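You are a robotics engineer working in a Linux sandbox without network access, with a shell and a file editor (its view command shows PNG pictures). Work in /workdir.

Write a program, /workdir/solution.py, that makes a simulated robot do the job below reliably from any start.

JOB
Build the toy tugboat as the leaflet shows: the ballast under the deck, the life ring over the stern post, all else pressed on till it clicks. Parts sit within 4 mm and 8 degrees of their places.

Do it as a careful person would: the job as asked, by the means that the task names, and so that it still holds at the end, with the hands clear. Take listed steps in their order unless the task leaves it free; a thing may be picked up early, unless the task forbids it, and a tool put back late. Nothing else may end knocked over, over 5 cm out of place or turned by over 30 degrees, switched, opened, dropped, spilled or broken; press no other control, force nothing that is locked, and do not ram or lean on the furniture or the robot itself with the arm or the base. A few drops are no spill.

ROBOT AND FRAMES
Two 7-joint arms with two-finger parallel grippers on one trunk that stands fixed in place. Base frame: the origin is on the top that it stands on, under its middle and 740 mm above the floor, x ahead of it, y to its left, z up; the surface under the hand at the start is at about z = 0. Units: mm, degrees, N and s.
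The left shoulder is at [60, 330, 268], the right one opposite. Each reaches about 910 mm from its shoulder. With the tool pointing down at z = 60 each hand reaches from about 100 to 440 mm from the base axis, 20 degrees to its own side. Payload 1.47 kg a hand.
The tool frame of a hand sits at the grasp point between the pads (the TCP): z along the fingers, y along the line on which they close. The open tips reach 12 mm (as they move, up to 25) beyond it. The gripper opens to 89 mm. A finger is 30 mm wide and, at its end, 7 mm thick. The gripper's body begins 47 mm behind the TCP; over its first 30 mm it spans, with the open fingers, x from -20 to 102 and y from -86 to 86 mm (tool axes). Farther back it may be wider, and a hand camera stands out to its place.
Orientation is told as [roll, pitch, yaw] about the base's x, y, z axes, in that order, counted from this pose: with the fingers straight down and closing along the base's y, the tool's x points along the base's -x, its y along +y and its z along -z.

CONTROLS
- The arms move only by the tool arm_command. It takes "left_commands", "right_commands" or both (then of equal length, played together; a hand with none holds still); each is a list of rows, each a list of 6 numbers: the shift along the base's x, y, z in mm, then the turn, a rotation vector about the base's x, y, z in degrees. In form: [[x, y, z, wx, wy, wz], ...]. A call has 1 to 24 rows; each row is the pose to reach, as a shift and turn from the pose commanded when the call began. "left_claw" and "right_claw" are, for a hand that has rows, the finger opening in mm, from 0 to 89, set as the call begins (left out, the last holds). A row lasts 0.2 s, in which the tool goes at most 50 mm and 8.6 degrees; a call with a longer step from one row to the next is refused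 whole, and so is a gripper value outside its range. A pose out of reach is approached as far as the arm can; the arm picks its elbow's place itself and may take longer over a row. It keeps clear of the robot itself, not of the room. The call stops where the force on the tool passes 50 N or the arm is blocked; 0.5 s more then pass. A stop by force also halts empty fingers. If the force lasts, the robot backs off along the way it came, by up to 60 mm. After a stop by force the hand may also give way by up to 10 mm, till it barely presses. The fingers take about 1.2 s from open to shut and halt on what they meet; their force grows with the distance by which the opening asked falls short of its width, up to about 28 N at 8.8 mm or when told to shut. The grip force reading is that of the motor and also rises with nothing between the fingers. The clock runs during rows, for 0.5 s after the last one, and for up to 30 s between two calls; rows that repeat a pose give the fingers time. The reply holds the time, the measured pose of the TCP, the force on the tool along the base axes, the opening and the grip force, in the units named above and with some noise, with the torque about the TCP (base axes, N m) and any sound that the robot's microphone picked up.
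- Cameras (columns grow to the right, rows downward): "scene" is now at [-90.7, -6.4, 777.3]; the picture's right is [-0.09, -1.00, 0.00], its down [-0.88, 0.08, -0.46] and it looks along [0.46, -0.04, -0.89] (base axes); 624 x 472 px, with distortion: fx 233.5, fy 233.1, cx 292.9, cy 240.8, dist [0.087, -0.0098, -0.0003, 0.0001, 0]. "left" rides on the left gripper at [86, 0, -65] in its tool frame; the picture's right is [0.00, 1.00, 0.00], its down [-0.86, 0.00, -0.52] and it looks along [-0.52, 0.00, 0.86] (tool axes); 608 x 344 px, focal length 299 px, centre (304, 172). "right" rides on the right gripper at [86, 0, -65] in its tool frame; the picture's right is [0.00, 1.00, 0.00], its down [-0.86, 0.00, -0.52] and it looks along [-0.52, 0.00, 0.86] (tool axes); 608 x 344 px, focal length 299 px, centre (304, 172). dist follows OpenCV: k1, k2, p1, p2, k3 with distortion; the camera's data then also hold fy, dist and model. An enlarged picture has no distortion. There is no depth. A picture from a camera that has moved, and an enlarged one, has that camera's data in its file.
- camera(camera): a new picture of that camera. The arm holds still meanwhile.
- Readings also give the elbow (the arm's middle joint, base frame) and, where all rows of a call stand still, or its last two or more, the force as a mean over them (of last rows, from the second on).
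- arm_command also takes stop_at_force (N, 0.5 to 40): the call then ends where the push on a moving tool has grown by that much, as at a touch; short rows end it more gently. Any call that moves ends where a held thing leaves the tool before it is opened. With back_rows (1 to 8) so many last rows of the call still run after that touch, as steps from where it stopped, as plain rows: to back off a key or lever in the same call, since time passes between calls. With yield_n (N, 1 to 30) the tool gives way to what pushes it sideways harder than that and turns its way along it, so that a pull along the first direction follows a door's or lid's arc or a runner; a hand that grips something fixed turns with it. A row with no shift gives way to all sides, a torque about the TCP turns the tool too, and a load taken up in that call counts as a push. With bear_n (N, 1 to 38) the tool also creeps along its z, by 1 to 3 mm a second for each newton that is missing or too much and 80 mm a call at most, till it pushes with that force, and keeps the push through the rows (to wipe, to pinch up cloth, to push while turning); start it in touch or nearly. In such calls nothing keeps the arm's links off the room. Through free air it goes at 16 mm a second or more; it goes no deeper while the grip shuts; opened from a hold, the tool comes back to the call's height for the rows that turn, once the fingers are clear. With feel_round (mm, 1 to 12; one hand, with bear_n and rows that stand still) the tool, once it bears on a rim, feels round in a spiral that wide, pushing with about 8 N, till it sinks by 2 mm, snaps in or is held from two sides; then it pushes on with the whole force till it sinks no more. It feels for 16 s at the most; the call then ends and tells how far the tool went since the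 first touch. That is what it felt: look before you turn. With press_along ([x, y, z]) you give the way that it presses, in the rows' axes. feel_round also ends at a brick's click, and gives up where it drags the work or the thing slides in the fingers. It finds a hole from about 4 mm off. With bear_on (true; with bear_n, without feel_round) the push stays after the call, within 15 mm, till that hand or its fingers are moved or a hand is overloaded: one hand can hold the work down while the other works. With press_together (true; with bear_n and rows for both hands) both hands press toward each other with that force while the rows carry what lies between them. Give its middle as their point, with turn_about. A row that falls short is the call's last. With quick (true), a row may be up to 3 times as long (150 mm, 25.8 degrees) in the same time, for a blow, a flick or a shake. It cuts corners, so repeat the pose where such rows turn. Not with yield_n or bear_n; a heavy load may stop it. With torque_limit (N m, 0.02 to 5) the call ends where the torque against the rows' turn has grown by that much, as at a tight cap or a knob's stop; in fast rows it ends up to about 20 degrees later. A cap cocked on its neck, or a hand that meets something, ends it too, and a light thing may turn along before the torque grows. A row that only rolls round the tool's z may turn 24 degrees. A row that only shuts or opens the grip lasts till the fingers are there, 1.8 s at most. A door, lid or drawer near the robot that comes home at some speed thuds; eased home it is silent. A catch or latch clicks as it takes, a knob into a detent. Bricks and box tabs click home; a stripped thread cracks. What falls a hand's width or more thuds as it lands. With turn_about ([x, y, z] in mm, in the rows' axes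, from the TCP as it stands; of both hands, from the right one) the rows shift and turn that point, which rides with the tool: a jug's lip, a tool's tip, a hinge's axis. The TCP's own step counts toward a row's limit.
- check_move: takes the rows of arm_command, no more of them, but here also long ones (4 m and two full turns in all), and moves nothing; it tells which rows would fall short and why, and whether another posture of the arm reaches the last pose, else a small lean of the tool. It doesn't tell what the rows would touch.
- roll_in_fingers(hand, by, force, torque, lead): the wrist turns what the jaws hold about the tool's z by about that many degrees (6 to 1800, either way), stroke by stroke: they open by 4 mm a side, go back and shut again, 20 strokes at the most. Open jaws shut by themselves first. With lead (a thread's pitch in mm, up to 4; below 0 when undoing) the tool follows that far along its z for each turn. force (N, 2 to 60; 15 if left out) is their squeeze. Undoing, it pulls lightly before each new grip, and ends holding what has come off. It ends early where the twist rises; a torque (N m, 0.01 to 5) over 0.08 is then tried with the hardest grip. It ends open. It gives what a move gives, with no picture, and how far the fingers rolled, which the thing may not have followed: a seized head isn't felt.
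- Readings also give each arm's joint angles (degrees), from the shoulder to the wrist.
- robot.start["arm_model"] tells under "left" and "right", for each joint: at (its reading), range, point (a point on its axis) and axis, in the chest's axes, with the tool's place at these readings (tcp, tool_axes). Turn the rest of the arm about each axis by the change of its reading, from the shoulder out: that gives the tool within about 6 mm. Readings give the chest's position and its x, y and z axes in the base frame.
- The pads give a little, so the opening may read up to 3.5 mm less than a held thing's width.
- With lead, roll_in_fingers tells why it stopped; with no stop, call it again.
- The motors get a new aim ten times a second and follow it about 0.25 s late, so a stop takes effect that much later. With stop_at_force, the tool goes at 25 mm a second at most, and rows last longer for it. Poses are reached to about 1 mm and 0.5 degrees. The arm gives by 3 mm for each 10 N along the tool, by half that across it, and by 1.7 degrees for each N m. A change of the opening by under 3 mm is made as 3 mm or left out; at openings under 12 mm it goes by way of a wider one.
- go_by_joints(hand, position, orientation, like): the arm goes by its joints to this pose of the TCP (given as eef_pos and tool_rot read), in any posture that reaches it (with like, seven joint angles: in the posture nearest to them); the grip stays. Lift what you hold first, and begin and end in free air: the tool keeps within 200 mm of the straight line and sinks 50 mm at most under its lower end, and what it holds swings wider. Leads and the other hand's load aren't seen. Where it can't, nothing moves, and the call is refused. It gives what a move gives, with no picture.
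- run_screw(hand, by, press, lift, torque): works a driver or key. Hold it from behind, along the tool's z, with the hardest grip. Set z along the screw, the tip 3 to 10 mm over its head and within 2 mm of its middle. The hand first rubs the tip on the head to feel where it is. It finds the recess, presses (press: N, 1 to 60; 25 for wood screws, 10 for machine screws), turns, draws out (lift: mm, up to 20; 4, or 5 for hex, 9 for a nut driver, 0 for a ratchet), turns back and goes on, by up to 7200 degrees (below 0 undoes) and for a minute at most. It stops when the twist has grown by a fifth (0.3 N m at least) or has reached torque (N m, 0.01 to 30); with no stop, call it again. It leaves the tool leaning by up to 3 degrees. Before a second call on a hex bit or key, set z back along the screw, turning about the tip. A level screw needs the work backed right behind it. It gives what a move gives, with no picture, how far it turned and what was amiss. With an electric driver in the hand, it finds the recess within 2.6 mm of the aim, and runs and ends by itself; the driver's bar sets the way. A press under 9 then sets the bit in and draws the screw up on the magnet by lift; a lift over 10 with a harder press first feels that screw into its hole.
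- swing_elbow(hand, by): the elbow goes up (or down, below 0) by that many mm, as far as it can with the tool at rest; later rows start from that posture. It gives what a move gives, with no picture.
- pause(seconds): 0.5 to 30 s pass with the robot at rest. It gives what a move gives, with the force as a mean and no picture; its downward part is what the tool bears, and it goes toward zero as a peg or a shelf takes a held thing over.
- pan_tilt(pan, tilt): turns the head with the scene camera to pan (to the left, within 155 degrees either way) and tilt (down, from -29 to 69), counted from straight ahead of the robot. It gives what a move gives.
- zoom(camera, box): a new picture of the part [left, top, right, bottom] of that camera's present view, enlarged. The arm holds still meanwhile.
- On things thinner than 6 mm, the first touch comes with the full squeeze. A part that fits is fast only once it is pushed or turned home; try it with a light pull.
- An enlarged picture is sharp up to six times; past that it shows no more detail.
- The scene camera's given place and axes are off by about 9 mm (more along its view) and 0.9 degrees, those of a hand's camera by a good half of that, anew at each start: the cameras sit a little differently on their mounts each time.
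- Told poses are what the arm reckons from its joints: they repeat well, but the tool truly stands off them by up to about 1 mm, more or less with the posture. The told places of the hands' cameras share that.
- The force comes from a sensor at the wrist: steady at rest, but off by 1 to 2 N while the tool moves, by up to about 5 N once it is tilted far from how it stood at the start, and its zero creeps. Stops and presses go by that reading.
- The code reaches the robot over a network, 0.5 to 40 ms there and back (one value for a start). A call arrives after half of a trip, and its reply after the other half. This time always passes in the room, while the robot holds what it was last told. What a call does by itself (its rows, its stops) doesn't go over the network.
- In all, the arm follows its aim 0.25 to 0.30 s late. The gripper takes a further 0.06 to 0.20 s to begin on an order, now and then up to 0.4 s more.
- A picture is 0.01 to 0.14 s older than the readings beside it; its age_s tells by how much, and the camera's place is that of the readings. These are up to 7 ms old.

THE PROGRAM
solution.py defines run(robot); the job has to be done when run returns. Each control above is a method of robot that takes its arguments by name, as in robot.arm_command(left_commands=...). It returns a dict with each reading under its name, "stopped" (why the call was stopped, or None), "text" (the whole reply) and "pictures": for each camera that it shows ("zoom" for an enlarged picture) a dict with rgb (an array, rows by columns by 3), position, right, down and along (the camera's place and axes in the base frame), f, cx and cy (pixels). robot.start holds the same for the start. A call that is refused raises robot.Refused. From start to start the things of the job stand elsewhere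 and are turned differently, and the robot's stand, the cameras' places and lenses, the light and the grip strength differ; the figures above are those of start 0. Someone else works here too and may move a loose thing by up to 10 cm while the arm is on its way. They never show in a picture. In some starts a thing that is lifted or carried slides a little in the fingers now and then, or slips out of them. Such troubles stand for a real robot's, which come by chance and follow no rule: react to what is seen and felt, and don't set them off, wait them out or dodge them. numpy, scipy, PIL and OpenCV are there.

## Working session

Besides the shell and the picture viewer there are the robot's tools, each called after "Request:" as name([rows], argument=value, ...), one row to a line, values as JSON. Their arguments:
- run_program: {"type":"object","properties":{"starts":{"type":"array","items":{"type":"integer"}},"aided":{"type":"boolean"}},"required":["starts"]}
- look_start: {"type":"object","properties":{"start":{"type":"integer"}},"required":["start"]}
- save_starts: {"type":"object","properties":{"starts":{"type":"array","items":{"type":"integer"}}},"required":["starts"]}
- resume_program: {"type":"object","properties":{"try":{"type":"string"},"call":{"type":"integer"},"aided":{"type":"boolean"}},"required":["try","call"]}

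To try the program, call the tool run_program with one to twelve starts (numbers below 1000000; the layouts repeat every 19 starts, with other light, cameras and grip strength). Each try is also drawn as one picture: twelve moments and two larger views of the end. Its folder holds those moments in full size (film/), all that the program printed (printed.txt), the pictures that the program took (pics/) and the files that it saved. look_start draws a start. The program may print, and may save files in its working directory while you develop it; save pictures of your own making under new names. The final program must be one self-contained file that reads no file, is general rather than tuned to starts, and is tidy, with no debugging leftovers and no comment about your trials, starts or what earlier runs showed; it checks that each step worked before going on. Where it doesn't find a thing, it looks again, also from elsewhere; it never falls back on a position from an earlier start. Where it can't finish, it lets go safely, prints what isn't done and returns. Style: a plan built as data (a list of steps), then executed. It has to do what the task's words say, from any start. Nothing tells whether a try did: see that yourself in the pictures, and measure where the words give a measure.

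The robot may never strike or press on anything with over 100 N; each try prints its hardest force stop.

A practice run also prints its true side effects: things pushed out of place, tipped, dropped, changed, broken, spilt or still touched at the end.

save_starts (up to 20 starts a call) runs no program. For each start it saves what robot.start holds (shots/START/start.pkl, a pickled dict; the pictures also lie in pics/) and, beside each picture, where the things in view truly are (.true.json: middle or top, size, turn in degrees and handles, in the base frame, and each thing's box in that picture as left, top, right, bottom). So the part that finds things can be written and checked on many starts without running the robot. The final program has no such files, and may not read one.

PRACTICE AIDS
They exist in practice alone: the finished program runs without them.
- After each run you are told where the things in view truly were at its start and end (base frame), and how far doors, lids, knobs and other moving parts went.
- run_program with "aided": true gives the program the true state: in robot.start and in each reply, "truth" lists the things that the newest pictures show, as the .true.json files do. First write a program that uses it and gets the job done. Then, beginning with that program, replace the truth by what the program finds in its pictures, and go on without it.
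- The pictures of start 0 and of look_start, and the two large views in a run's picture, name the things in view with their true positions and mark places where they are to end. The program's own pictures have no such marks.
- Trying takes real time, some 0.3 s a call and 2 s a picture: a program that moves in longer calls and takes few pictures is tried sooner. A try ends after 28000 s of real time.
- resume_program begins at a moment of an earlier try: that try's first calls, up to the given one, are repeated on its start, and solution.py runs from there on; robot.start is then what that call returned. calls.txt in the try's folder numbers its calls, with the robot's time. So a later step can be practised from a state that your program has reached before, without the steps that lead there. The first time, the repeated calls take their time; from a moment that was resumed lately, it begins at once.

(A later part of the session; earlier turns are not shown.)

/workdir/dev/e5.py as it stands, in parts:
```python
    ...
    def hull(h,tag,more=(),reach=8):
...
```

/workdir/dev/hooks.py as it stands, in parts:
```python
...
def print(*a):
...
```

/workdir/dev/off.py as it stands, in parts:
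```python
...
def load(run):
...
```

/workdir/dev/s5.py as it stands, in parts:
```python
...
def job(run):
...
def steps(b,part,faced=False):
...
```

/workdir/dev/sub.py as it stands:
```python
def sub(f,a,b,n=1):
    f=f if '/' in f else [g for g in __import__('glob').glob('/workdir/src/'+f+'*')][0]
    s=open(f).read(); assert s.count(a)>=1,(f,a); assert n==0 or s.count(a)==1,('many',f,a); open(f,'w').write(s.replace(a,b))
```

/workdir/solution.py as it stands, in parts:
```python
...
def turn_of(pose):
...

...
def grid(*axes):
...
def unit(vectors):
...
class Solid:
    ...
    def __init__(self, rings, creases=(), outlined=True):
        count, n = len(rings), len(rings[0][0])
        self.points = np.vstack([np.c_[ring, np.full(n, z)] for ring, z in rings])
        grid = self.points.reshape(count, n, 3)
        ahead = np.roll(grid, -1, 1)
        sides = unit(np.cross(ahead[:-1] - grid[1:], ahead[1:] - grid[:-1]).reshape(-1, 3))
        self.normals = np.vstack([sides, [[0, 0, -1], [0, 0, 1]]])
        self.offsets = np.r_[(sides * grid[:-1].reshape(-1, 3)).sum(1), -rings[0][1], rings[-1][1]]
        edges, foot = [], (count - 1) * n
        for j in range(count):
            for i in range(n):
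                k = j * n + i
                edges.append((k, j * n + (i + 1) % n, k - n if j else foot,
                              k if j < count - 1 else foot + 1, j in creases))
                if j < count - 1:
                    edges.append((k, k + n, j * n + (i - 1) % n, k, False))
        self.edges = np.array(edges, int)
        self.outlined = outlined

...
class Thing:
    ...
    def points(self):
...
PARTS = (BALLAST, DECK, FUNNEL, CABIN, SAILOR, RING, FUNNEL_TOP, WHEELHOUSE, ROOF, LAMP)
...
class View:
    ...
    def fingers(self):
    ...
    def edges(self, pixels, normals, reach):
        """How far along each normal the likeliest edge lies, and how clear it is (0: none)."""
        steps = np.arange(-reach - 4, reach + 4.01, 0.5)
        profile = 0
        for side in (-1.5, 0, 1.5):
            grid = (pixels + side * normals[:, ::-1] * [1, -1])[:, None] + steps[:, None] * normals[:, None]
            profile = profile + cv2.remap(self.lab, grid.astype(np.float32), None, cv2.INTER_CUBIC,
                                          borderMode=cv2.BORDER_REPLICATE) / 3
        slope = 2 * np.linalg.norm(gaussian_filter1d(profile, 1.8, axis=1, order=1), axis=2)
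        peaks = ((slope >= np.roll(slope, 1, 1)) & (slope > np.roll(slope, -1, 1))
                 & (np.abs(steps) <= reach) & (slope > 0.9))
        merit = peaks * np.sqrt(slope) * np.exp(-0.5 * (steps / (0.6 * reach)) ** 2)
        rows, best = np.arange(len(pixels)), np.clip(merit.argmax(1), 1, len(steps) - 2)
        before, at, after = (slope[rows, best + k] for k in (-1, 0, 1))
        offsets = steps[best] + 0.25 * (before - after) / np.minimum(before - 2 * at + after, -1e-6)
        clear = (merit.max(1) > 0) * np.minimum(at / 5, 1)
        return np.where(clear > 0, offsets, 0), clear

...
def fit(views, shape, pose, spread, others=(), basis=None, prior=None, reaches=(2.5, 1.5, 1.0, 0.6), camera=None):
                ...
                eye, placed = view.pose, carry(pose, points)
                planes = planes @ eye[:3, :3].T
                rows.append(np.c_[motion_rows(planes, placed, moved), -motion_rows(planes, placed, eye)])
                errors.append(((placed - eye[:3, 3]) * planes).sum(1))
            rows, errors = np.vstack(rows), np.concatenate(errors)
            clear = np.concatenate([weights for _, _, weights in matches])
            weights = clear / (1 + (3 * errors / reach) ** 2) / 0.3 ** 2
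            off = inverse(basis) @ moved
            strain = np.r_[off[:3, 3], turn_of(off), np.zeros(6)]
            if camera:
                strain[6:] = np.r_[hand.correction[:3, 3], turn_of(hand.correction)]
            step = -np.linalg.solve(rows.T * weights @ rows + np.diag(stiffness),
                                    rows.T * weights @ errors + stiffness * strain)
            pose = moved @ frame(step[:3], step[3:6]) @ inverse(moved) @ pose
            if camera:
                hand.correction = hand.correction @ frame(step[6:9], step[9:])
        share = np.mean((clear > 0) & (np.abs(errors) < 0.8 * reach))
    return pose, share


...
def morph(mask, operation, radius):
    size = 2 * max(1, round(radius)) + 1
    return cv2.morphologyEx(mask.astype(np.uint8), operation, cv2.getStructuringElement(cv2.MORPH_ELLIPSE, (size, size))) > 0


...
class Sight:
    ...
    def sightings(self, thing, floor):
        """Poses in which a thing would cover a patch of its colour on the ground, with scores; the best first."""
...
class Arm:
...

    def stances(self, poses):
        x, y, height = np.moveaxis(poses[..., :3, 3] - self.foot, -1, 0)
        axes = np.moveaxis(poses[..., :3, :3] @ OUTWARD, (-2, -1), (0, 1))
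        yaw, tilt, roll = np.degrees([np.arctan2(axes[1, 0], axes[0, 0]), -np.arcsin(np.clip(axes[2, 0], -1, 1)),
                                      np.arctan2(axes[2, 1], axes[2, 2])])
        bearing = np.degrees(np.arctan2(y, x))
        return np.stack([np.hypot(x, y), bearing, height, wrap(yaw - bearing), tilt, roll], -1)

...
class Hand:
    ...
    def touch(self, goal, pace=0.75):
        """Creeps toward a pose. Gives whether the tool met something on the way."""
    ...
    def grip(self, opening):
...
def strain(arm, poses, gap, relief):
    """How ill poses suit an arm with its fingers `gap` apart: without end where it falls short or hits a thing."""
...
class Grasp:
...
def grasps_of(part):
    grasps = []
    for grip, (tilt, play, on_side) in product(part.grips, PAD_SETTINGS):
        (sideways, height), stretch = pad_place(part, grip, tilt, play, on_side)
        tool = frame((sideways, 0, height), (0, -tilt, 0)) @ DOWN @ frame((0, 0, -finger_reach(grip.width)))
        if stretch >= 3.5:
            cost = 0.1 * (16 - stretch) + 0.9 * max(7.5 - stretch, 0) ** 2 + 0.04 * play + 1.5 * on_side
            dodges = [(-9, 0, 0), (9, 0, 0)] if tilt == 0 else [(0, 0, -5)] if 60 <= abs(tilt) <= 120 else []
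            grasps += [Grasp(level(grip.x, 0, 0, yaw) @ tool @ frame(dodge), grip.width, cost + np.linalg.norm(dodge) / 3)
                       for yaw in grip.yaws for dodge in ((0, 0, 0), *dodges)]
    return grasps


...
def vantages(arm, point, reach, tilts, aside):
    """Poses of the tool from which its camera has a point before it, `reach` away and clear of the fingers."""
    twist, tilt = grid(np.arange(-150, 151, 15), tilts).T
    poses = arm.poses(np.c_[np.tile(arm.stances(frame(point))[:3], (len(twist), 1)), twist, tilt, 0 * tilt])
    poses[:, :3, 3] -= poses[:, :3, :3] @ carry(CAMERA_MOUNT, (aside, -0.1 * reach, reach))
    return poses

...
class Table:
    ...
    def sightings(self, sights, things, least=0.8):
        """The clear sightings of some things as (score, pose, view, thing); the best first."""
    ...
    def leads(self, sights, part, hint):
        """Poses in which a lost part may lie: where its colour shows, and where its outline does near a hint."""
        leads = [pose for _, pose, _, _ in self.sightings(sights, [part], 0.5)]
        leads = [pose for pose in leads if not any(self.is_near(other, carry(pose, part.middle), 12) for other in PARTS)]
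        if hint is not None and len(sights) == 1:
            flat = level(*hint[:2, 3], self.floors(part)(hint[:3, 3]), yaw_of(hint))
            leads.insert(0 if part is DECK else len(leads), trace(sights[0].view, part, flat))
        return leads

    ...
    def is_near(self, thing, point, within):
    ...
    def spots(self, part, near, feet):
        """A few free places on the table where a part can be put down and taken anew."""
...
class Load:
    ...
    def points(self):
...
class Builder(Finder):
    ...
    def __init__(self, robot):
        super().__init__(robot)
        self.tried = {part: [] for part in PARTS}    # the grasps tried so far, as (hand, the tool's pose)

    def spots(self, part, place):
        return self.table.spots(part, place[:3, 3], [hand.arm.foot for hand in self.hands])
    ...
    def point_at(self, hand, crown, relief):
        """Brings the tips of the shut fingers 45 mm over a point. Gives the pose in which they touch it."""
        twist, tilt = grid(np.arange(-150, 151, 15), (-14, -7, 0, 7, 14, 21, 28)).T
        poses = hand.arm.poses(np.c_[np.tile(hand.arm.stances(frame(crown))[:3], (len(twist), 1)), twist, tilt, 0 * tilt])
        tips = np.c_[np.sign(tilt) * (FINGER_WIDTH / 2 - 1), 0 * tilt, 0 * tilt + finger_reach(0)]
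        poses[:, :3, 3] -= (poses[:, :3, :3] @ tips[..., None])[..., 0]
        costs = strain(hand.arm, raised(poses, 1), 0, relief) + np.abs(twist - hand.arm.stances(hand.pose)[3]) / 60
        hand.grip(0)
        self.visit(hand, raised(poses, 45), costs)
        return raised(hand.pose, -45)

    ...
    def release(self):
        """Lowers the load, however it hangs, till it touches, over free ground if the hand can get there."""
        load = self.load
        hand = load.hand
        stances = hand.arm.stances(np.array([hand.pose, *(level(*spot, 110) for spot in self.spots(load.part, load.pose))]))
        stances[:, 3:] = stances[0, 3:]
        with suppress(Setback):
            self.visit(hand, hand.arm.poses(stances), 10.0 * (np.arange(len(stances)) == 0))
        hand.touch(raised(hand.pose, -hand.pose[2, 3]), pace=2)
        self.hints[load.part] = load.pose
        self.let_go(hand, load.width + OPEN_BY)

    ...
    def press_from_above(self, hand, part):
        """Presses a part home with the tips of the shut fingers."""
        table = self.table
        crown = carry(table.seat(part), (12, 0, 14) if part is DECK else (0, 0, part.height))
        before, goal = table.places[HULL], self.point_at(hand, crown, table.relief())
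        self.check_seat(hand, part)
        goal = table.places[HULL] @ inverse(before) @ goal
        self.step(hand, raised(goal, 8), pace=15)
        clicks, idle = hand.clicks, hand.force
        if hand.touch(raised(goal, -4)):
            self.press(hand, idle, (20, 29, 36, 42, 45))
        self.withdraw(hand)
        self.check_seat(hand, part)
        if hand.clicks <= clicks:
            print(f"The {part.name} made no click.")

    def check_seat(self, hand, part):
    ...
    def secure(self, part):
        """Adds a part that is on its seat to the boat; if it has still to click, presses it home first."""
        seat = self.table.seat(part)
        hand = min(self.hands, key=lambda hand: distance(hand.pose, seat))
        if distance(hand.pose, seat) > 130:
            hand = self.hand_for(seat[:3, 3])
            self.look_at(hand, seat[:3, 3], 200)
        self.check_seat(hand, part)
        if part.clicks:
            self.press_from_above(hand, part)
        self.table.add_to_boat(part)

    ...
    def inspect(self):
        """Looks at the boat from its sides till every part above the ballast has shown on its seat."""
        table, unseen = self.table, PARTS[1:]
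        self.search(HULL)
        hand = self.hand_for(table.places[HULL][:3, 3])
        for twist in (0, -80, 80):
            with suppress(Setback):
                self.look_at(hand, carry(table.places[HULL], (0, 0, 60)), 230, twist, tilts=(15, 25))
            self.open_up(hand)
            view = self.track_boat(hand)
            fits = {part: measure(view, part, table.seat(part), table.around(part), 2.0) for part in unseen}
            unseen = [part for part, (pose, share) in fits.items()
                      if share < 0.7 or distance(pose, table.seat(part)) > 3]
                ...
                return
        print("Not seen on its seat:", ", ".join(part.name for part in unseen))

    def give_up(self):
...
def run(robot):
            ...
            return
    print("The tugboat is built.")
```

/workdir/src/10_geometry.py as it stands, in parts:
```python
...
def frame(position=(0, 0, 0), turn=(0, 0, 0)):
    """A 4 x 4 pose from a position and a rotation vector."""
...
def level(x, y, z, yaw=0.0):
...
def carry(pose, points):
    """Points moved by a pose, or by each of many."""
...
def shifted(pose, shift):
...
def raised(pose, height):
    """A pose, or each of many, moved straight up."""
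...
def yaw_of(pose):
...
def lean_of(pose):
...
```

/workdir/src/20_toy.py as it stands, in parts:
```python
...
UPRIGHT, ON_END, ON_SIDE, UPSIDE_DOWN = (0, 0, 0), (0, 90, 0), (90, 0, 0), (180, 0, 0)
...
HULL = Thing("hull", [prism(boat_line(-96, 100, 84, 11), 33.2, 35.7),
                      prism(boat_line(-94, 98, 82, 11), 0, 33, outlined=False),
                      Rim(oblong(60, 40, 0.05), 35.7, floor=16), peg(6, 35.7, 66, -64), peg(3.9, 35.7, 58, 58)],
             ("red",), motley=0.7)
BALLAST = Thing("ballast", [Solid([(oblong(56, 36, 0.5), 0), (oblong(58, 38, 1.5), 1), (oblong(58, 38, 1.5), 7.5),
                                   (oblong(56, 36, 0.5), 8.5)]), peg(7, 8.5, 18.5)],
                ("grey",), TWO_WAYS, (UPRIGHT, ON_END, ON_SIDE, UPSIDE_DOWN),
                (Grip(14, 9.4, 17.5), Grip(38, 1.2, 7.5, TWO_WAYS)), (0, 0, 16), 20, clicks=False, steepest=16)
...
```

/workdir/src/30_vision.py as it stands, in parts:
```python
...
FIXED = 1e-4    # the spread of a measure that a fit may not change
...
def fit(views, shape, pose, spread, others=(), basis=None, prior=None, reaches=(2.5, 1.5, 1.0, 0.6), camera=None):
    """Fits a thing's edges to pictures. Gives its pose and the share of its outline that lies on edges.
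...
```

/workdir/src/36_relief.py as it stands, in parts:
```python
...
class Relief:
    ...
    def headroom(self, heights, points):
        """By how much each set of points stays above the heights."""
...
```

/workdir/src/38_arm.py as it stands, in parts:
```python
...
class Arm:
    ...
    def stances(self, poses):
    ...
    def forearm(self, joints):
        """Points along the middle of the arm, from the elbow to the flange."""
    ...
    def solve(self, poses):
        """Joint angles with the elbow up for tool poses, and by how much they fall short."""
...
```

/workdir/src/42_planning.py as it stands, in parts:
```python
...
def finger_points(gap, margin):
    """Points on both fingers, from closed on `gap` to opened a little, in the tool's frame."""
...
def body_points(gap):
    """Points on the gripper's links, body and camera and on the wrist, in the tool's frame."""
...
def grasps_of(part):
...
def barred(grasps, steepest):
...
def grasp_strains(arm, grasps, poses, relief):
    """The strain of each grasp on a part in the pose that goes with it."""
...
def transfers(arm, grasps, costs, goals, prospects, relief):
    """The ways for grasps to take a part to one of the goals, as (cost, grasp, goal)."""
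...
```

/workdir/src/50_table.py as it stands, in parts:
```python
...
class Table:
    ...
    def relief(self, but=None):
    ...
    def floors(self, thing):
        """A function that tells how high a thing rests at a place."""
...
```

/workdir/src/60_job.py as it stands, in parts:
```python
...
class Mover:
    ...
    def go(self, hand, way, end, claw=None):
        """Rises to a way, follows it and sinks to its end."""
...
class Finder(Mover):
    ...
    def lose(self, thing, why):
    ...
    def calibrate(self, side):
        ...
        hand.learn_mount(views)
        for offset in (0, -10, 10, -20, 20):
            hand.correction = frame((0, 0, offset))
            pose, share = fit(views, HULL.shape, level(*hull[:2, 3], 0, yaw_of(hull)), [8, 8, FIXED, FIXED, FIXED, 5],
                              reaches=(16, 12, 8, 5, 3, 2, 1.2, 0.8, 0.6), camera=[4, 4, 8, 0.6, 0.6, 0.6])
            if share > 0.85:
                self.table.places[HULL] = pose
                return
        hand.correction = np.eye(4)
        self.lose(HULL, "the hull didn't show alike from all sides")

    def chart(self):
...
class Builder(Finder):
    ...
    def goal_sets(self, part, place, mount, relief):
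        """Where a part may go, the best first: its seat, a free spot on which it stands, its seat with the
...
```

```bash
cd /workdir && (timeout 550 python3 dev/s5.py plain 19 20 21 23 24 29 > /tmp/p1.txt &  timeout 550 python3 dev/s5.py plain 32 33 34 35 36 37 > /tmp/p2.txt; wait); cat /tmp/p1.txt /tmp/p2.txt
```

```text
19  | ball l14/14 | deck r-0/0 | funn r21/21 | cabi r-0/0 | sail r-0/0 | life r-0/0 | funn r21/21 | whee r-0/0 | roof r-0/0 | lamp r14/14 16
20  | ball l-0/0 | deck l-0/0 | funn l-0/0 | cabi r-0/0 | sail l-0/0 | life l-0/0 | funn l-0/0 | whee r-0/0 | roof r-0/0 | lamp l7/7 16
21  | ball l14/14 | deck l-0/0 | funn r7/7 | cabi r-0/0 | sail r-0/0 | life r-0/0 | funn r21/21 | whee l-0/0 | roof r7/7 | lamp r28/28 15
23  | ball l14/14 | deck l-0/0 | funn r21/21 | cabi l-0/0 | sail l-0/0 | life r-0/0 | funn r21/21 | whee r-0/0 | roof r-0/0 | lamp r14/14 15
24  | ball l-0/0 | deck l-0/0 | funn r-0/0 | cabi l-0/0 | sail l-0/0 | life l-0/0 | funn r-0/0 | whee r-0/0 | roof l-0/0 | lamp l-0/0 17
29  | ball r-0/0 | deck r-0/0 | funn r21/21 | cabi l-0/0 | sail r-0/0 | life r-0/0 | funn r21/21 | whee r-0/0 | roof r-0/0 | lamp r14/14 15
32  | ball l-0/0 | deck l-0/0 | funn l-0/0 | cabi r-0/0 | sail l-0/0 | life l-0/0 | funn l-0/0 | whee r-0/0 | roof l-0/0 | lamp l-0/0 16
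33  | ball l14/14 | deck l-0/0 | funn r21/21 | cabi l-0/0 | sail r-0/0 | life r-0/0 | funn r21/21 | whee r7/7 | roof r-0/0 | lamp r21/21 14
34  | ball l-0/0 | deck l-0/0 | funn l-0/0 | cabi r-0/0 | sail l-21/21 | life l-0/0 | funn l-0/0 | whee l-0/0 | roof l-0/0 | lamp l-0/0 16
35  | ball l7/7 | deck l-0/0 | funn r-0/0 | cabi r-0/0 | sail l15/15 | life l21/21 | funn l-0/0 | whee l-0/0 | roof l-0/0 | lamp r14/14 16
36  | ball l7/7 | deck l-0/0 | funn l-0/0 | cabi r-0/0 | sail l-28/28 | life l14/14 | funn r14/14 | whee r-0/0 | roof l-0/0 | lamp r21/21 16
37  | ball r-0/0 | deck l-0/0 | funn r14/14 | cabi r-0/0 | sail l-0/0 | life r-0/0 | funn r14/14 | whee r-0/0 | roof r-0/0 | lamp r7/7 17
```

```bash
cd /workdir && cat > /tmp/e.py <<'EOF'
exec(open('dev/sub.py').read())
sub('60','''        for offset in (0, -10, 10, -20, 20):
            hand.correction = frame((0, 0, offset))
            pose, share = fit(views, HULL.shape, level(*hull[:2, 3], 0, yaw_of(hull)), [8, 8, FIXED, FIXED, FIXED, 5],
                              reaches=(16, 12, 8, 5, 3, 2, 1.2, 0.8, 0.6), camera=[4, 4, 8, 0.6, 0.6, 0.6])
            if share > 0.85:
                self.table.places[HULL] = pose
                return
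        hand.correction = np.eye(4)
        self.lose(HULL, "the hull didn't show alike from all sides")
''','''        pose, share = fit(views, HULL.shape, level(*hull[:2, 3], 0, yaw_of(hull)), [8, 8, FIXED, FIXED, FIXED, 5],
                          reaches=(16, 12, 8, 5, 3, 2, 1.2, 0.8, 0.6), camera=[4, 4, 8, 0.6, 0.6, 0.6])
        if share < 0.78:
            hand.correction = np.eye(4)
            self.lose(HULL, "the hull didn't show alike from all sides")
        self.table.places[HULL] = pose
''')
EOF
python3 /tmp/e.py; cat > /tmp/ud.py <<'EOF'
import sys; __name__='m'
exec(open('/workdir/dev/s5.py').read())
for run in sys.argv[1:]:
    b,P=job(run); rng=np.random.default_rng(int(run)); t=b.table; part=BALLAST
    for rest in (UPSIDE_DOWN,ON_SIDE):
        t.places={th:p for th,p in P.items() if th is not part}; R=t.relief()
        ly=[p for p in part.lyings if abs(lean_of(p)-lean_of(frame(turn=rest)))<1 and (rest is UPSIDE_DOWN or abs(p[2,1])>.9)]
        for _ in range(200):
            a=rng.uniform(0,1); xy=a*P[part][:2,3]+(1-a)*P[HULL][:2,3]+rng.normal(0,30,2)
            pose=shifted(ly[rng.integers(len(ly))],(*xy,0)); pose=raised(pose,t.floors(part)(pose[:3,3]))
            if pose[2,3]<30 and R.headroom(R.exact,carry(pose,part.points))>-0.3 and min(np.hypot(*(xy-h.arm.foot[:2])) for h in b.hands)>120: break
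        t.places[part]=pose; t0=time.time(); b.tried[part]=[]
        print(run,xy.round(),round(lean_of(pose)),'r',[round(np.hypot(*(xy-h.arm.foot[:2]))) for h in b.hands],steps(b,part),round(time.time()-t0),flush=True)
EOF
(timeout 500 python3 /tmp/ud.py 19 20 21 > /tmp/p1.txt 2>&1 &  timeout 500 python3 /tmp/ud.py 33 35 37 > /tmp/p2.txt 2>&1; wait); cat /tmp/p1.txt /tmp/p2.txt
```

```text
19 [161.  61.] 180 r [287, 404]  NONE 14
19 [154.  92.] 90 r [257, 432]  l30/60>0 r-0/0 ok 8
20 [468. 284.] 180 r [411, 737]  NOWAY 33
20 [593. 498.] 90 r [559, 985]  l30/60>0 l-0/0 ok 8
21 [247. 177.] 180 r [242, 540]  NONE 17
21 [187.   7.] 90 r [347, 360]  r15/105>90 r30/60>0 r-0/0 ok 38
33 [229. 125.] 180 r [265, 486]  NONE 15
33 [152.  62.] 90 r [284, 402]  r22/68>0 r-0/0 ok 9
35 [223. 225.] 180 r [194, 578]  NONE 10
35 [194. 400.] 90 r [152, 742]  l15/105>90 r30/60>0 r-0/0 ok 36
37 [237. 118.] 180 r [276, 482]  NONE 17
37 [268. -44.] 90 r [428, 353]  r15/105>90 l30/60>0 l-0/0 ok 41
```

```bash
cd /workdir && cat > /tmp/ud2.py <<'EOF'
import sys; __name__='m'
exec(open('/workdir/dev/s5.py').read())
b,P=job('33'); t=b.table; part=BALLAST; G=grasps_of(part)
print(sorted({(round(g.lean),g.width,round(g.cost,1)) for g in G if g.lean>80}))
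t.places={th:p for th,p in P.items() if th is not part}
pose=shifted([p for p in part.lyings if lean_of(p)>170][2],(300,100,0)); t.places[part]=pose; R=t.relief(part)
for h in b.hands:
    c=grasp_strains(h.arm,G,pose,R)
    print(h.side,sorted({(round(G[k].lean),round(c[k],1)) for k in np.flatnonzero(np.isfinite(c))}))
for goals,pros,st in b.goal_sets(part,pose,True,R):
    print(len(goals),np.isfinite(pros).sum(),np.round(np.sort(pros)[:5],1),st,{round(lean_of(g)) for g in goals})
    for h in b.hands:
        o=transfers(h.arm,G,grasp_strains(h.arm,G,pose,R)+[g.cost for g in G]+barred(G,st),goals,pros,R)
        print('  ',h.side,[(round(c,1),round(g.lean),h.arm.stances(go@g.tool).round().tolist()) for c,g,go in sorted(o,key=lambda o:o[0])[:3]])
EOF
python3 /tmp/ud2.py
```

```text
[(82, 14, np.float64(11.2)), (82, 14, np.float64(12.9)), (90, 14, np.float64(8.7)), (90, 14, np.float64(10.4)), (90, 38, np.float64(17.6)), (90, 38, np.float64(19.3)), (105, 14, np.float64(11.2)), (105, 14, np.float64(12.9)), (105, 38, np.float64(3.8)), (105, 38, np.float64(5.5)), (112, 14, np.float64(14.2)), (112, 14, np.float64(15.9)), (112, 38, np.float64(3.8)), (112, 38, np.float64(5.5)), (120, 14, np.float64(11.2)), (120, 14, np.float64(12.9)), (120, 38, np.float64(3.8)), (120, 38, np.float64(5.5)), (135, 38, np.float64(3.8)), (150, 38, np.float64(3.8)), (158, 38, np.float64(3.8)), (165, 14, np.float64(11.2)), (165, 38, np.float64(3.8)), (180, 14, np.float64(0.8)), (180, 38, np.float64(1.8))]
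left [(158, np.float64(3.4)), (158, np.float64(4.2)), (158, np.float64(8.5)), (165, np.float64(3.0)), (165, np.float64(3.5)), (165, np.float64(7.8)), (180, np.float64(1.8)), (180, np.float64(2.2))]
right [(158, np.float64(3.6)), (158, np.float64(3.9)), (158, np.float64(8.8)), (165, np.float64(2.9)), (165, np.float64(3.7)), (165, np.float64(8.2)), (180, np.float64(1.6)), (180, np.float64(2.9))]
2 2 [0. 0.] 16 {0}
   left []
   right []
72 72 [0. 0. 0. 0. 0.] inf {0}
   left []
   right []
2 2 [0. 0.] inf {0}
   left []
   right []
144 87 [0.  1.  1.1 1.4 2.6] inf {90}
   left []
   right []
```

```bash
cd /workdir && cat >> /tmp/ud2.py <<'EOF'
print('---')
for g in G:
    if g.width==38 and 130<g.lean<160:
        T=(pose@g.tool)[None]; h=b.hands[0]; j,s=h.arm.solve(T)
        print(round(g.lean),h.arm.stances(T[0]).round(),R.headroom(R.exact,carry(T,finger_points(38,-.5))).round(1),R.headroom(R.spread,carry(T,body_points(38))).round(1),s.round(1),j.round(),R.headroom(R.wide,h.arm.forearm(j)).round())
EOF
sed -i 's/^for goals,pros,st in b.goal_sets(part,pose,True,R):/for goals,pros,st in []:/' /tmp/ud2.py; python3 /tmp/ud2.py | sed -n '/---/,$p'
```

```text
---
135 [329. -46.  29.  76. -45.  -0.] [-2.8] [7.5] [0.] [[ 65.  10.   4. 150. -64.  52. 155.]] [135.]
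135 [ 337.  -41.   29. -109.  -45.    0.] [-4.8] [4.3] [0.] [[  23.   20.   -2.  134.   38.   64. -158.]] [75.]
150 [330. -45.  32.  75. -30.  -0.] [-0.6] [37.4] [0.] [[ 56.   2.   2. 155. -57.  37. 139.]] [161.]
150 [ 335.  -42.   32. -108.  -30.    0.] [-0.6] [35.8] [0.] [[  30.   10.   -1.  143.   35.   49. -149.]] [161.]
158 [330. -45.  33.  75. -22.  -0.] [1.] [49.2] [0.] [[ 51.  -0.   1. 156. -49.  30. 126.]] [161.]
158 [ 335.  -42.   33. -108.  -22.    0.] [1.] [40.8] [0.] [[  34.    6.   -1.  147.   30.   41. -142.]] [161.]
135 [337. -41.  29.  71.  45.  -0.] [-4.8] [-94.1] [0.] [[ 23.  20.  -2. 134.  38.  64.  22.]] [75.]
135 [ 329.  -46.   29. -104.   45.    0.] [-2.8] [-13.] [0.] [[ 65.  10.   4. 150. -64.  52. -25.]] [135.]
150 [335. -42.  32.  72.  30.  -0.] [-0.6] [-58.] [0.] [[ 30.  10.  -1. 143.  35.  49.  31.]] [161.]
150 [ 330.  -45.   32. -105.   30.    0.] [-0.6] [18.6] [0.] [[ 56.   2.   2. 155. -57.  37. -41.]] [161.]
158 [335. -42.  33.  72.  22.  -0.] [1.] [-39.2] [0.] [[ 34.   6.  -1. 147.  30.  41.  38.]] [161.]
158 [ 330.  -45.   33. -105.   22.    0.] [1.] [35.8] [0.] [[ 51.  -0.   1. 156. -49.  30. -54.]] [161.]
```

```bash
cd /workdir && grep -H "Not seen\|no click" runs/01[89]*/printed.txt runs/02*/printed.txt | cut -c1-150; grep -H "inspect" runs/019*/trace.txt runs/02*/trace.txt | sed 's/runs\///; s/trace.txt:.*inspect//' | tr -d "'" | cut -c1-230; awk 'length>120{print FILENAME": "FNR": "length}' src/*.py
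```

```text
runs/018_start40/printed.txt:[542 #401] Not seen on its seat: wheelhouse
runs/018_start41/printed.txt:[531 #414] Not seen on its seat: wheelhouse
runs/018_start42/printed.txt:[516 #394] Not seen on its seat: wheelhouse
runs/018_start43/printed.txt:[543 #418] Not seen on its seat: wheelhouse
runs/018_start44/printed.txt:[540 #417] Not seen on its seat: wheelhouse
runs/018_start45/printed.txt:[521 #432] Not seen on its seat: wheelhouse
runs/018_start52/printed.txt:[558 #424] Not seen on its seat: wheelhouse
runs/018_start56/printed.txt:[699 #519] Not seen on its seat: wheelhouse
runs/023_start95/printed.txt:[620 #375] The cabin made no click.
019_start57/ [(deck, 0.94, 0.0), (funnel, 0.99, 0.0), (cabin, 0.94, 0.0), (sailor, 0.83, 0.6), (life ring, 0.95, 1.0), (funnel top, 0.97, 0.1), (wheelhouse, 1.0, 0.7), (roof, 0.99, 0.2), (lamp, 1.0, 0.2)]
019_start58/ [(deck, 0.98, 0.2), (funnel, 1.0, 2.5), (cabin, 0.97, 0.2), (sailor, 0.85, 0.1), (life ring, 1.0, 0.1), (funnel top, 0.96, 0.2), (wheelhouse, 0.72, 0.2), (roof, 0.97, 0.5), (lamp, 0.92, 0.6)]
019_start66/ [(deck, 0.81, 0.3), (funnel, 0.0, 0.2), (cabin, 0.86, 0.2), (sailor, 0.94, 0.1), (life ring, 0.92, 0.5), (funnel top, 0.97, 0.1), (wheelhouse, 0.0, 1.6), (roof, 0.99, 0.6), (lamp, 0.97, 0.6), (funnel, 0.99, 0.1), (whe
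019_start67/ [(deck, 0.97, 0.0), (funnel, 0.95, 0.4), (cabin, 0.78, 0.4), (sailor, 0.0, 0.2), (life ring, 1.0, 0.2), (funnel top, 0.96, 0.4), (wheelhouse, 0.94, 2.2), (roof, 0.96, 0.8), (lamp, 1.0, 0.8), (sailor, 0.93, 0.1)]
019_start68/ [(deck, 0.95, 0.1), (funnel, 0.94, 0.1), (cabin, 0.77, 0.4), (sailor, 0.0, 0.1), (life ring, 0.95, 1.0), (funnel top, 0.98, 0.2), (wheelhouse, 0.0, 0.1), (roof, 0.91, 0.1), (lamp, 0.99, 0.1), (sailor, 0.83, 0.1), (whe
019_start69/ [(deck, 0.99, 0.0), (funnel, 1.0, 0.4), (cabin, 0.96, 0.2), (sailor, 0.85, 0.1), (life ring, 0.98, 0.4), (funnel top, 0.97, 0.1), (wheelhouse, 0.95, 0.0), (roof, 0.99, 0.3), (lamp, 1.0, 0.2)]
019_start70/ [(deck, 0.97, 0.7), (funnel, 0.97, 0.8), (cabin, 0.93, 0.3), (sailor, 0.0, 0.7), (life ring, 1.0, 0.7), (funnel top, 0.98, 0.7), (wheelhouse, 1.0, 1.7), (roof, 0.99, 0.4), (lamp, 1.0, 0.4), (sailor, 0.87, 0.3)]
019_start74/ [(deck, 0.93, 0.3), (funnel, 0.99, 0.3), (cabin, 0.89, 0.3), (sailor, 0.0, 0.2), (life ring, 0.96, 0.9), (funnel top, 0.97, 0.3), (wheelhouse, 0.0, 0.7), (roof, 0.99, 0.6), (lamp, 0.97, 0.7), (sailor, 0.98, 0.6), (whe
019_start75/ [(deck, 0.94, 0.3), (funnel, 0.94, 1.0), (cabin, 0.94, 0.2), (sailor, 0.93, 0.2), (life ring, 1.0, 0.9), (funnel top, 0.95, 0.2), (wheelhouse, 0.75, 0.9), (roof, 0.92, 0.4), (lamp, 1.0, 0.5)]
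020_start79/ [(deck, 0.95, 0.3), (funnel, 0.94, 0.2), (cabin, 0.98, 0.1), (sailor, 0.88, 0.2), (life ring, 0.91, 0.9), (funnel top, 0.99, 0.1), (wheelhouse, 0.92, 0.6), (roof, 0.98, 0.5), (lamp, 0.96, 0.6)]
021_start78/ [(deck, 1.0, 0.0), (funnel, 0.88, 0.3), (cabin, 0.98, 0.2), (sailor, 0.89, 0.1), (life ring, 0.91, 0.5), (funnel top, 0.97, 0.2), (wheelhouse, 0.93, 0.3), (roof, 1.0, 0.3), (lamp, 0.97, 0.2)]
021_start81/ [(deck, 0.91, 0.9), (funnel, 0.94, 0.8), (cabin, 0.95, 0.8), (sailor, 0.0, 0.8), (life ring, 0.96, 1.0), (funnel top, 0.96, 0.9), (wheelhouse, 0.0, 1.0), (roof, 0.99, 0.4), (lamp, 1.0, 0.3), (sailor, 0.94, 0.2), (whee
021_start92/ [(deck, 0.92, 1.4), (funnel, 1.0, 1.2), (cabin, 0.83, 0.9), (sailor, 0.0, 1.1), (life ring, 1.0, 1.3), (funnel top, 0.97, 1.1), (wheelhouse, 1.0, 2.1), (roof, 0.9, 1.3), (lamp, 0.96, 1.3), (sailor, 0.94, 0.1)]
021_start93/ [(deck, 0.94, 0.7), (funnel, 0.97, 0.5), (cabin, 0.95, 0.5), (sailor, 0.92, 2.5), (life ring, 0.95, 0.5), (funnel top, 0.94, 0.5), (wheelhouse, 0.0, 0.2), (roof, 0.97, 0.6), (lamp, 0.97, 0.5), (wheelhouse, 0.93, 0.5)]
023_start84/ [(deck, 0.99, 0.1), (funnel, 1.0, 0.6), (cabin, 0.96, 0.1), (sailor, 0.93, 0.1), (life ring, 1.0, 0.5), (funnel top, 0.97, 0.4), (wheelhouse, 0.94, 1.1), (roof, 0.99, 0.2), (lamp, 1.0, 0.1)]
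023_start93/ [(deck, 0.93, 0.6), (funnel, 0.99, 0.7), (cabin, 0.93, 0.5), (sailor, 0.8, 0.2), (life ring, 0.97, 0.7), (funnel top, 0.93, 0.7), (wheelhouse, 0.0, 0.2), (roof, 0.97, 0.6), (lamp, 0.97, 0.5), (wheelhouse, 0.93, 0.5)]
src/34_colours.py: 31: 125
src/42_planning.py: 95: 122
src/50_table.py: 78: 121
src/60_job.py: 398: 122
src/60_job.py: 482: 124
```

```bash
cd /workdir && cat > /tmp/e.py <<'EOF'
exec(open('dev/sub.py').read())
sub('60','''        """Presses a part home with the tips of the shut fingers."""''','''        """Presses a part home with the tips of the shut fingers. Gives whether it clicked."""''')
sub('60','''        if hand.touch(raised(goal, -4)):''','''        if hand.touch(raised(goal, -8)):''')
sub('60','''        if hand.clicks <= clicks:
            print(f"The {part.name} made no click.")
''','''        return hand.clicks > clicks
''')
sub('60','''        if part.clicks:
            self.press_from_above(hand, part)
''','''        if part.clicks and not any(self.press_from_above(hand, part) for _ in range(2)):
            self.doubts.append(f"the {part.name} made no click")
''')
sub('60','''        print("Not seen on its seat:", ", ".join(part.name for part in unseen))
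''','''        self.doubts += [f"the {part.name} didn't show on its seat" for part in unseen]
''')
sub('60','''as (hand, the tool's pose)
''','''as (hand, the tool's pose)
        self.doubts = []
''')
sub('60','''    print("The tugboat is built.")''','''    print(f"Maybe not done: {'; '.join(builder.doubts)}." if builder.doubts else "The tugboat is built.")''')
# long lines and shadowed names
sub('34','''    return cv2.morphologyEx(mask.astype(np.uint8), operation, cv2.getStructuringElement(cv2.MORPH_ELLIPSE, (size, size))) > 0
''','''    disc = cv2.getStructuringElement(cv2.MORPH_ELLIPSE, (size, size))
    return cv2.morphologyEx(mask.astype(np.uint8), operation, disc) > 0
''')
sub('42','''            grasps += [Grasp(level(grip.x, 0, 0, yaw) @ tool @ frame(dodge), grip.width, cost + np.linalg.norm(dodge) / 3)
                       for yaw in grip.yaws for dodge in ((0, 0, 0), *dodges)]
''','''            grasps += [Grasp(level(grip.x, 0, 0, yaw) @ tool @ frame(dodge), grip.width, cost + abs(sum(dodge)) / 3)
                       for yaw in grip.yaws for dodge in ((0, 0, 0), *dodges)]
''')
sub('50','''        leads = [pose for _, pose, _, _ in self.sightings(sights, [part], 0.5)]
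        leads = [pose for pose in leads if not any(self.is_near(other, carry(pose, part.middle), 12) for other in PARTS)]
''','''        leads = [pose for _, pose, _, _ in self.sightings(sights, [part], 0.5)
                 if not any(self.is_near(other, carry(pose, part.middle), 12) for other in PARTS)]
''')
sub('38','''    def stances(self, poses):''','''    def poses_at(self, point, twists, tilts):
        """The tool's poses at a point, for each twist and each tilt."""
        radius, bearing, height = self.stances(frame(point))[:3]
        return self.poses(grid([radius], [bearing], [height], twists, tilts, [0]))

    def stances(self, poses):''')
sub('42','''    twist, tilt = grid(np.arange(-150, 151, 15), tilts).T
    poses = arm.poses(np.c_[np.tile(arm.stances(frame(point))[:3], (len(twist), 1)), twist, tilt, 0 * tilt])
''','''    poses = arm.poses_at(point, tilts)
''')
sub('38','''    def poses_at(self, point, twists, tilts):
        """The tool's poses at a point, for each twist and each tilt."""''','''    def poses_at(self, point, tilts):
        """The tool's poses at a point, with every twist and some tilts."""''')
sub('38','''[height], twists, tilts, [0]))''','''[height], range(-150, 151, 15), tilts, [0]))''')
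sub('60','''        twist, tilt = grid(np.arange(-150, 151, 15), (-14, -7, 0, 7, 14, 21, 28)).T
        poses = hand.arm.poses(np.c_[np.tile(hand.arm.stances(frame(crown))[:3], (len(twist), 1)), twist, tilt, 0 * tilt])
''','''        poses = hand.arm.poses_at(crown, (-14, -7, 0, 7, 14, 21, 28))
        twist, tilt = hand.arm.stances(poses)[:, 3:5].round().T
''')
sub('60','''        stances = hand.arm.stances(np.array([hand.pose, *(level(*spot, 110) for spot in self.spots(load.part, load.pose))]))
''','''        spots = [level(*spot, 110) for spot in self.spots(load.part, load.pose)]
        stances = hand.arm.stances(np.array([hand.pose, *spots]))
''')
sub('10','''        grid = self.points.reshape(count, n, 3)
        ahead = np.roll(grid, -1, 1)
        sides = unit(np.cross(ahead[:-1] - grid[1:], ahead[1:] - grid[:-1]).reshape(-1, 3))''','''        mesh = self.points.reshape(count, n, 3)
        ahead = np.roll(mesh, -1, 1)
        sides = unit(np.cross(ahead[:-1] - mesh[1:], ahead[1:] - mesh[:-1]).reshape(-1, 3))''')
sub('10','''(sides * grid[:-1].reshape''','''(sides * mesh[:-1].reshape''')
sub('30','''            grid = (pixels + side''','''            samples = (pixels + side''')
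sub('30','''cv2.remap(self.lab, grid.astype''','''cv2.remap(self.lab, samples.astype''')
sub('30','''            strain = np.r_[off[:3, 3], turn_of(off), np.zeros(6)]''','''            drift = np.r_[off[:3, 3], turn_of(off), np.zeros(6)]''')
sub('30','''                strain[6:] =''','''                drift[6:] =''')
sub('30','''stiffness * strain)''','''stiffness * drift)''')
EOF
python3 /tmp/e.py && cat > build.sh <<'EOF'
#!/bin/sh
# usage: build.sh [dev [drops shifts]]
cd /workdir
python3 - <<'PY'
import glob
open('solution.py','w').write('\n\n\n'.join(open(f).read().strip('\n') for f in sorted(glob.glob('src/[1-6]*.py')))+'\n')
PY
if [ "$1" = dev ]; then cat dev/dbg.py dev/hooks.py >> solution.py; fi
if [ -n "$2" ]; then echo "NDROP,NSHIFT=$2,$3" >> solution.py; cat dev/faults.py >> solution.py; fi
python3 -c "import solution" && rm -rf __pycache__
EOF
./build.sh && awk 'length>120{print FILENAME": "FNR": "length}' solution.py; cat > dev/lint.py <<'EOF'
import ast,re,collections
src=open('/workdir/solution.py').read(); T=ast.parse(src)
uses=collections.Counter([n.id for n in ast.walk(T) if isinstance(n,ast.Name) and isinstance(n.ctx,ast.Load)]+[n.attr for n in ast.walk(T) if isinstance(n,ast.Attribute) and isinstance(n.ctx,ast.Load)])
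for n in ast.walk(T):
    if isinstance(n,(ast.FunctionDef,ast.ClassDef)) and not uses[n.name] and not n.name.startswith('__'): print('unused def',n.name)
    if isinstance(n,(ast.Import,ast.ImportFrom)):
        for a in n.names:
            if not uses[a.asname or a.name]: print('unused import',a.name)
    if isinstance(n,ast.Attribute) and isinstance(n.ctx,ast.Store) and not uses[n.attr]: print('unused attr',n.attr)
    if isinstance(n,ast.FunctionDef):
        loads={x.id for x in ast.walk(n) if isinstance(x,ast.Name) and isinstance(x.ctx,ast.Load)}
        st={x.id for x in ast.walk(n) if isinstance(x,ast.Name) and isinstance(x.ctx,ast.Store)}|{a.arg for a in n.args.args}
        for v in st-loads-{'_','self'}: print('unused local',n.name,v)
        G={d.name for d in T.body if isinstance(d,(ast.FunctionDef,ast.ClassDef))}
        for v in st&G: print('shadow',n.name,v)
for n in T.body:
    if isinstance(n,ast.Assign):
        for x in ast.walk(n.targets[0]):
            if isinstance(x,ast.Name) and not uses[x.id]: print('unused const',x.id)
import builtins
defined={x.id for x in ast.walk(T) if isinstance(x,ast.Name) and isinstance(x.ctx,ast.Store)}|{x.name for x in ast.walk(T) if isinstance(x,(ast.FunctionDef,ast.ClassDef,ast.ExceptHandler))}|{x.arg for x in ast.walk(T) if isinstance(x,ast.arg)}|{a.asname or a.name for x in ast.walk(T) if isinstance(x,ast.alias) for a in [x]}|set(dir(builtins))
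print('undefined',{x.id for x in ast.walk(T) if isinstance(x,ast.Name)}-defined)
EOF
python3 dev/lint.py; wc -l solution.py; timeout 300 python3 dev/s5.py plain 19 35
```

```text
unused def run
undefined set()
1984 solution.py
19  | ball l14/14 | deck r-0/0 | funn r21/21 | cabi r-0/0 | sail r-0/0 | life r-0/0 | funn r21/21 | whee r-0/0 | roof r-0/0 | lamp r14/14 10
35  | ball l7/7 | deck l-0/0 | funn r-0/0 | cabi r-0/0 | sail l15/15 | life l21/21 | funn l-0/0 | whee l-0/0 | roof l-0/0 | lamp r14/14 10
```

```bash
cd /workdir && cp -r src old/src_v8 && ./build.sh dev
```

```text
(no output)
```

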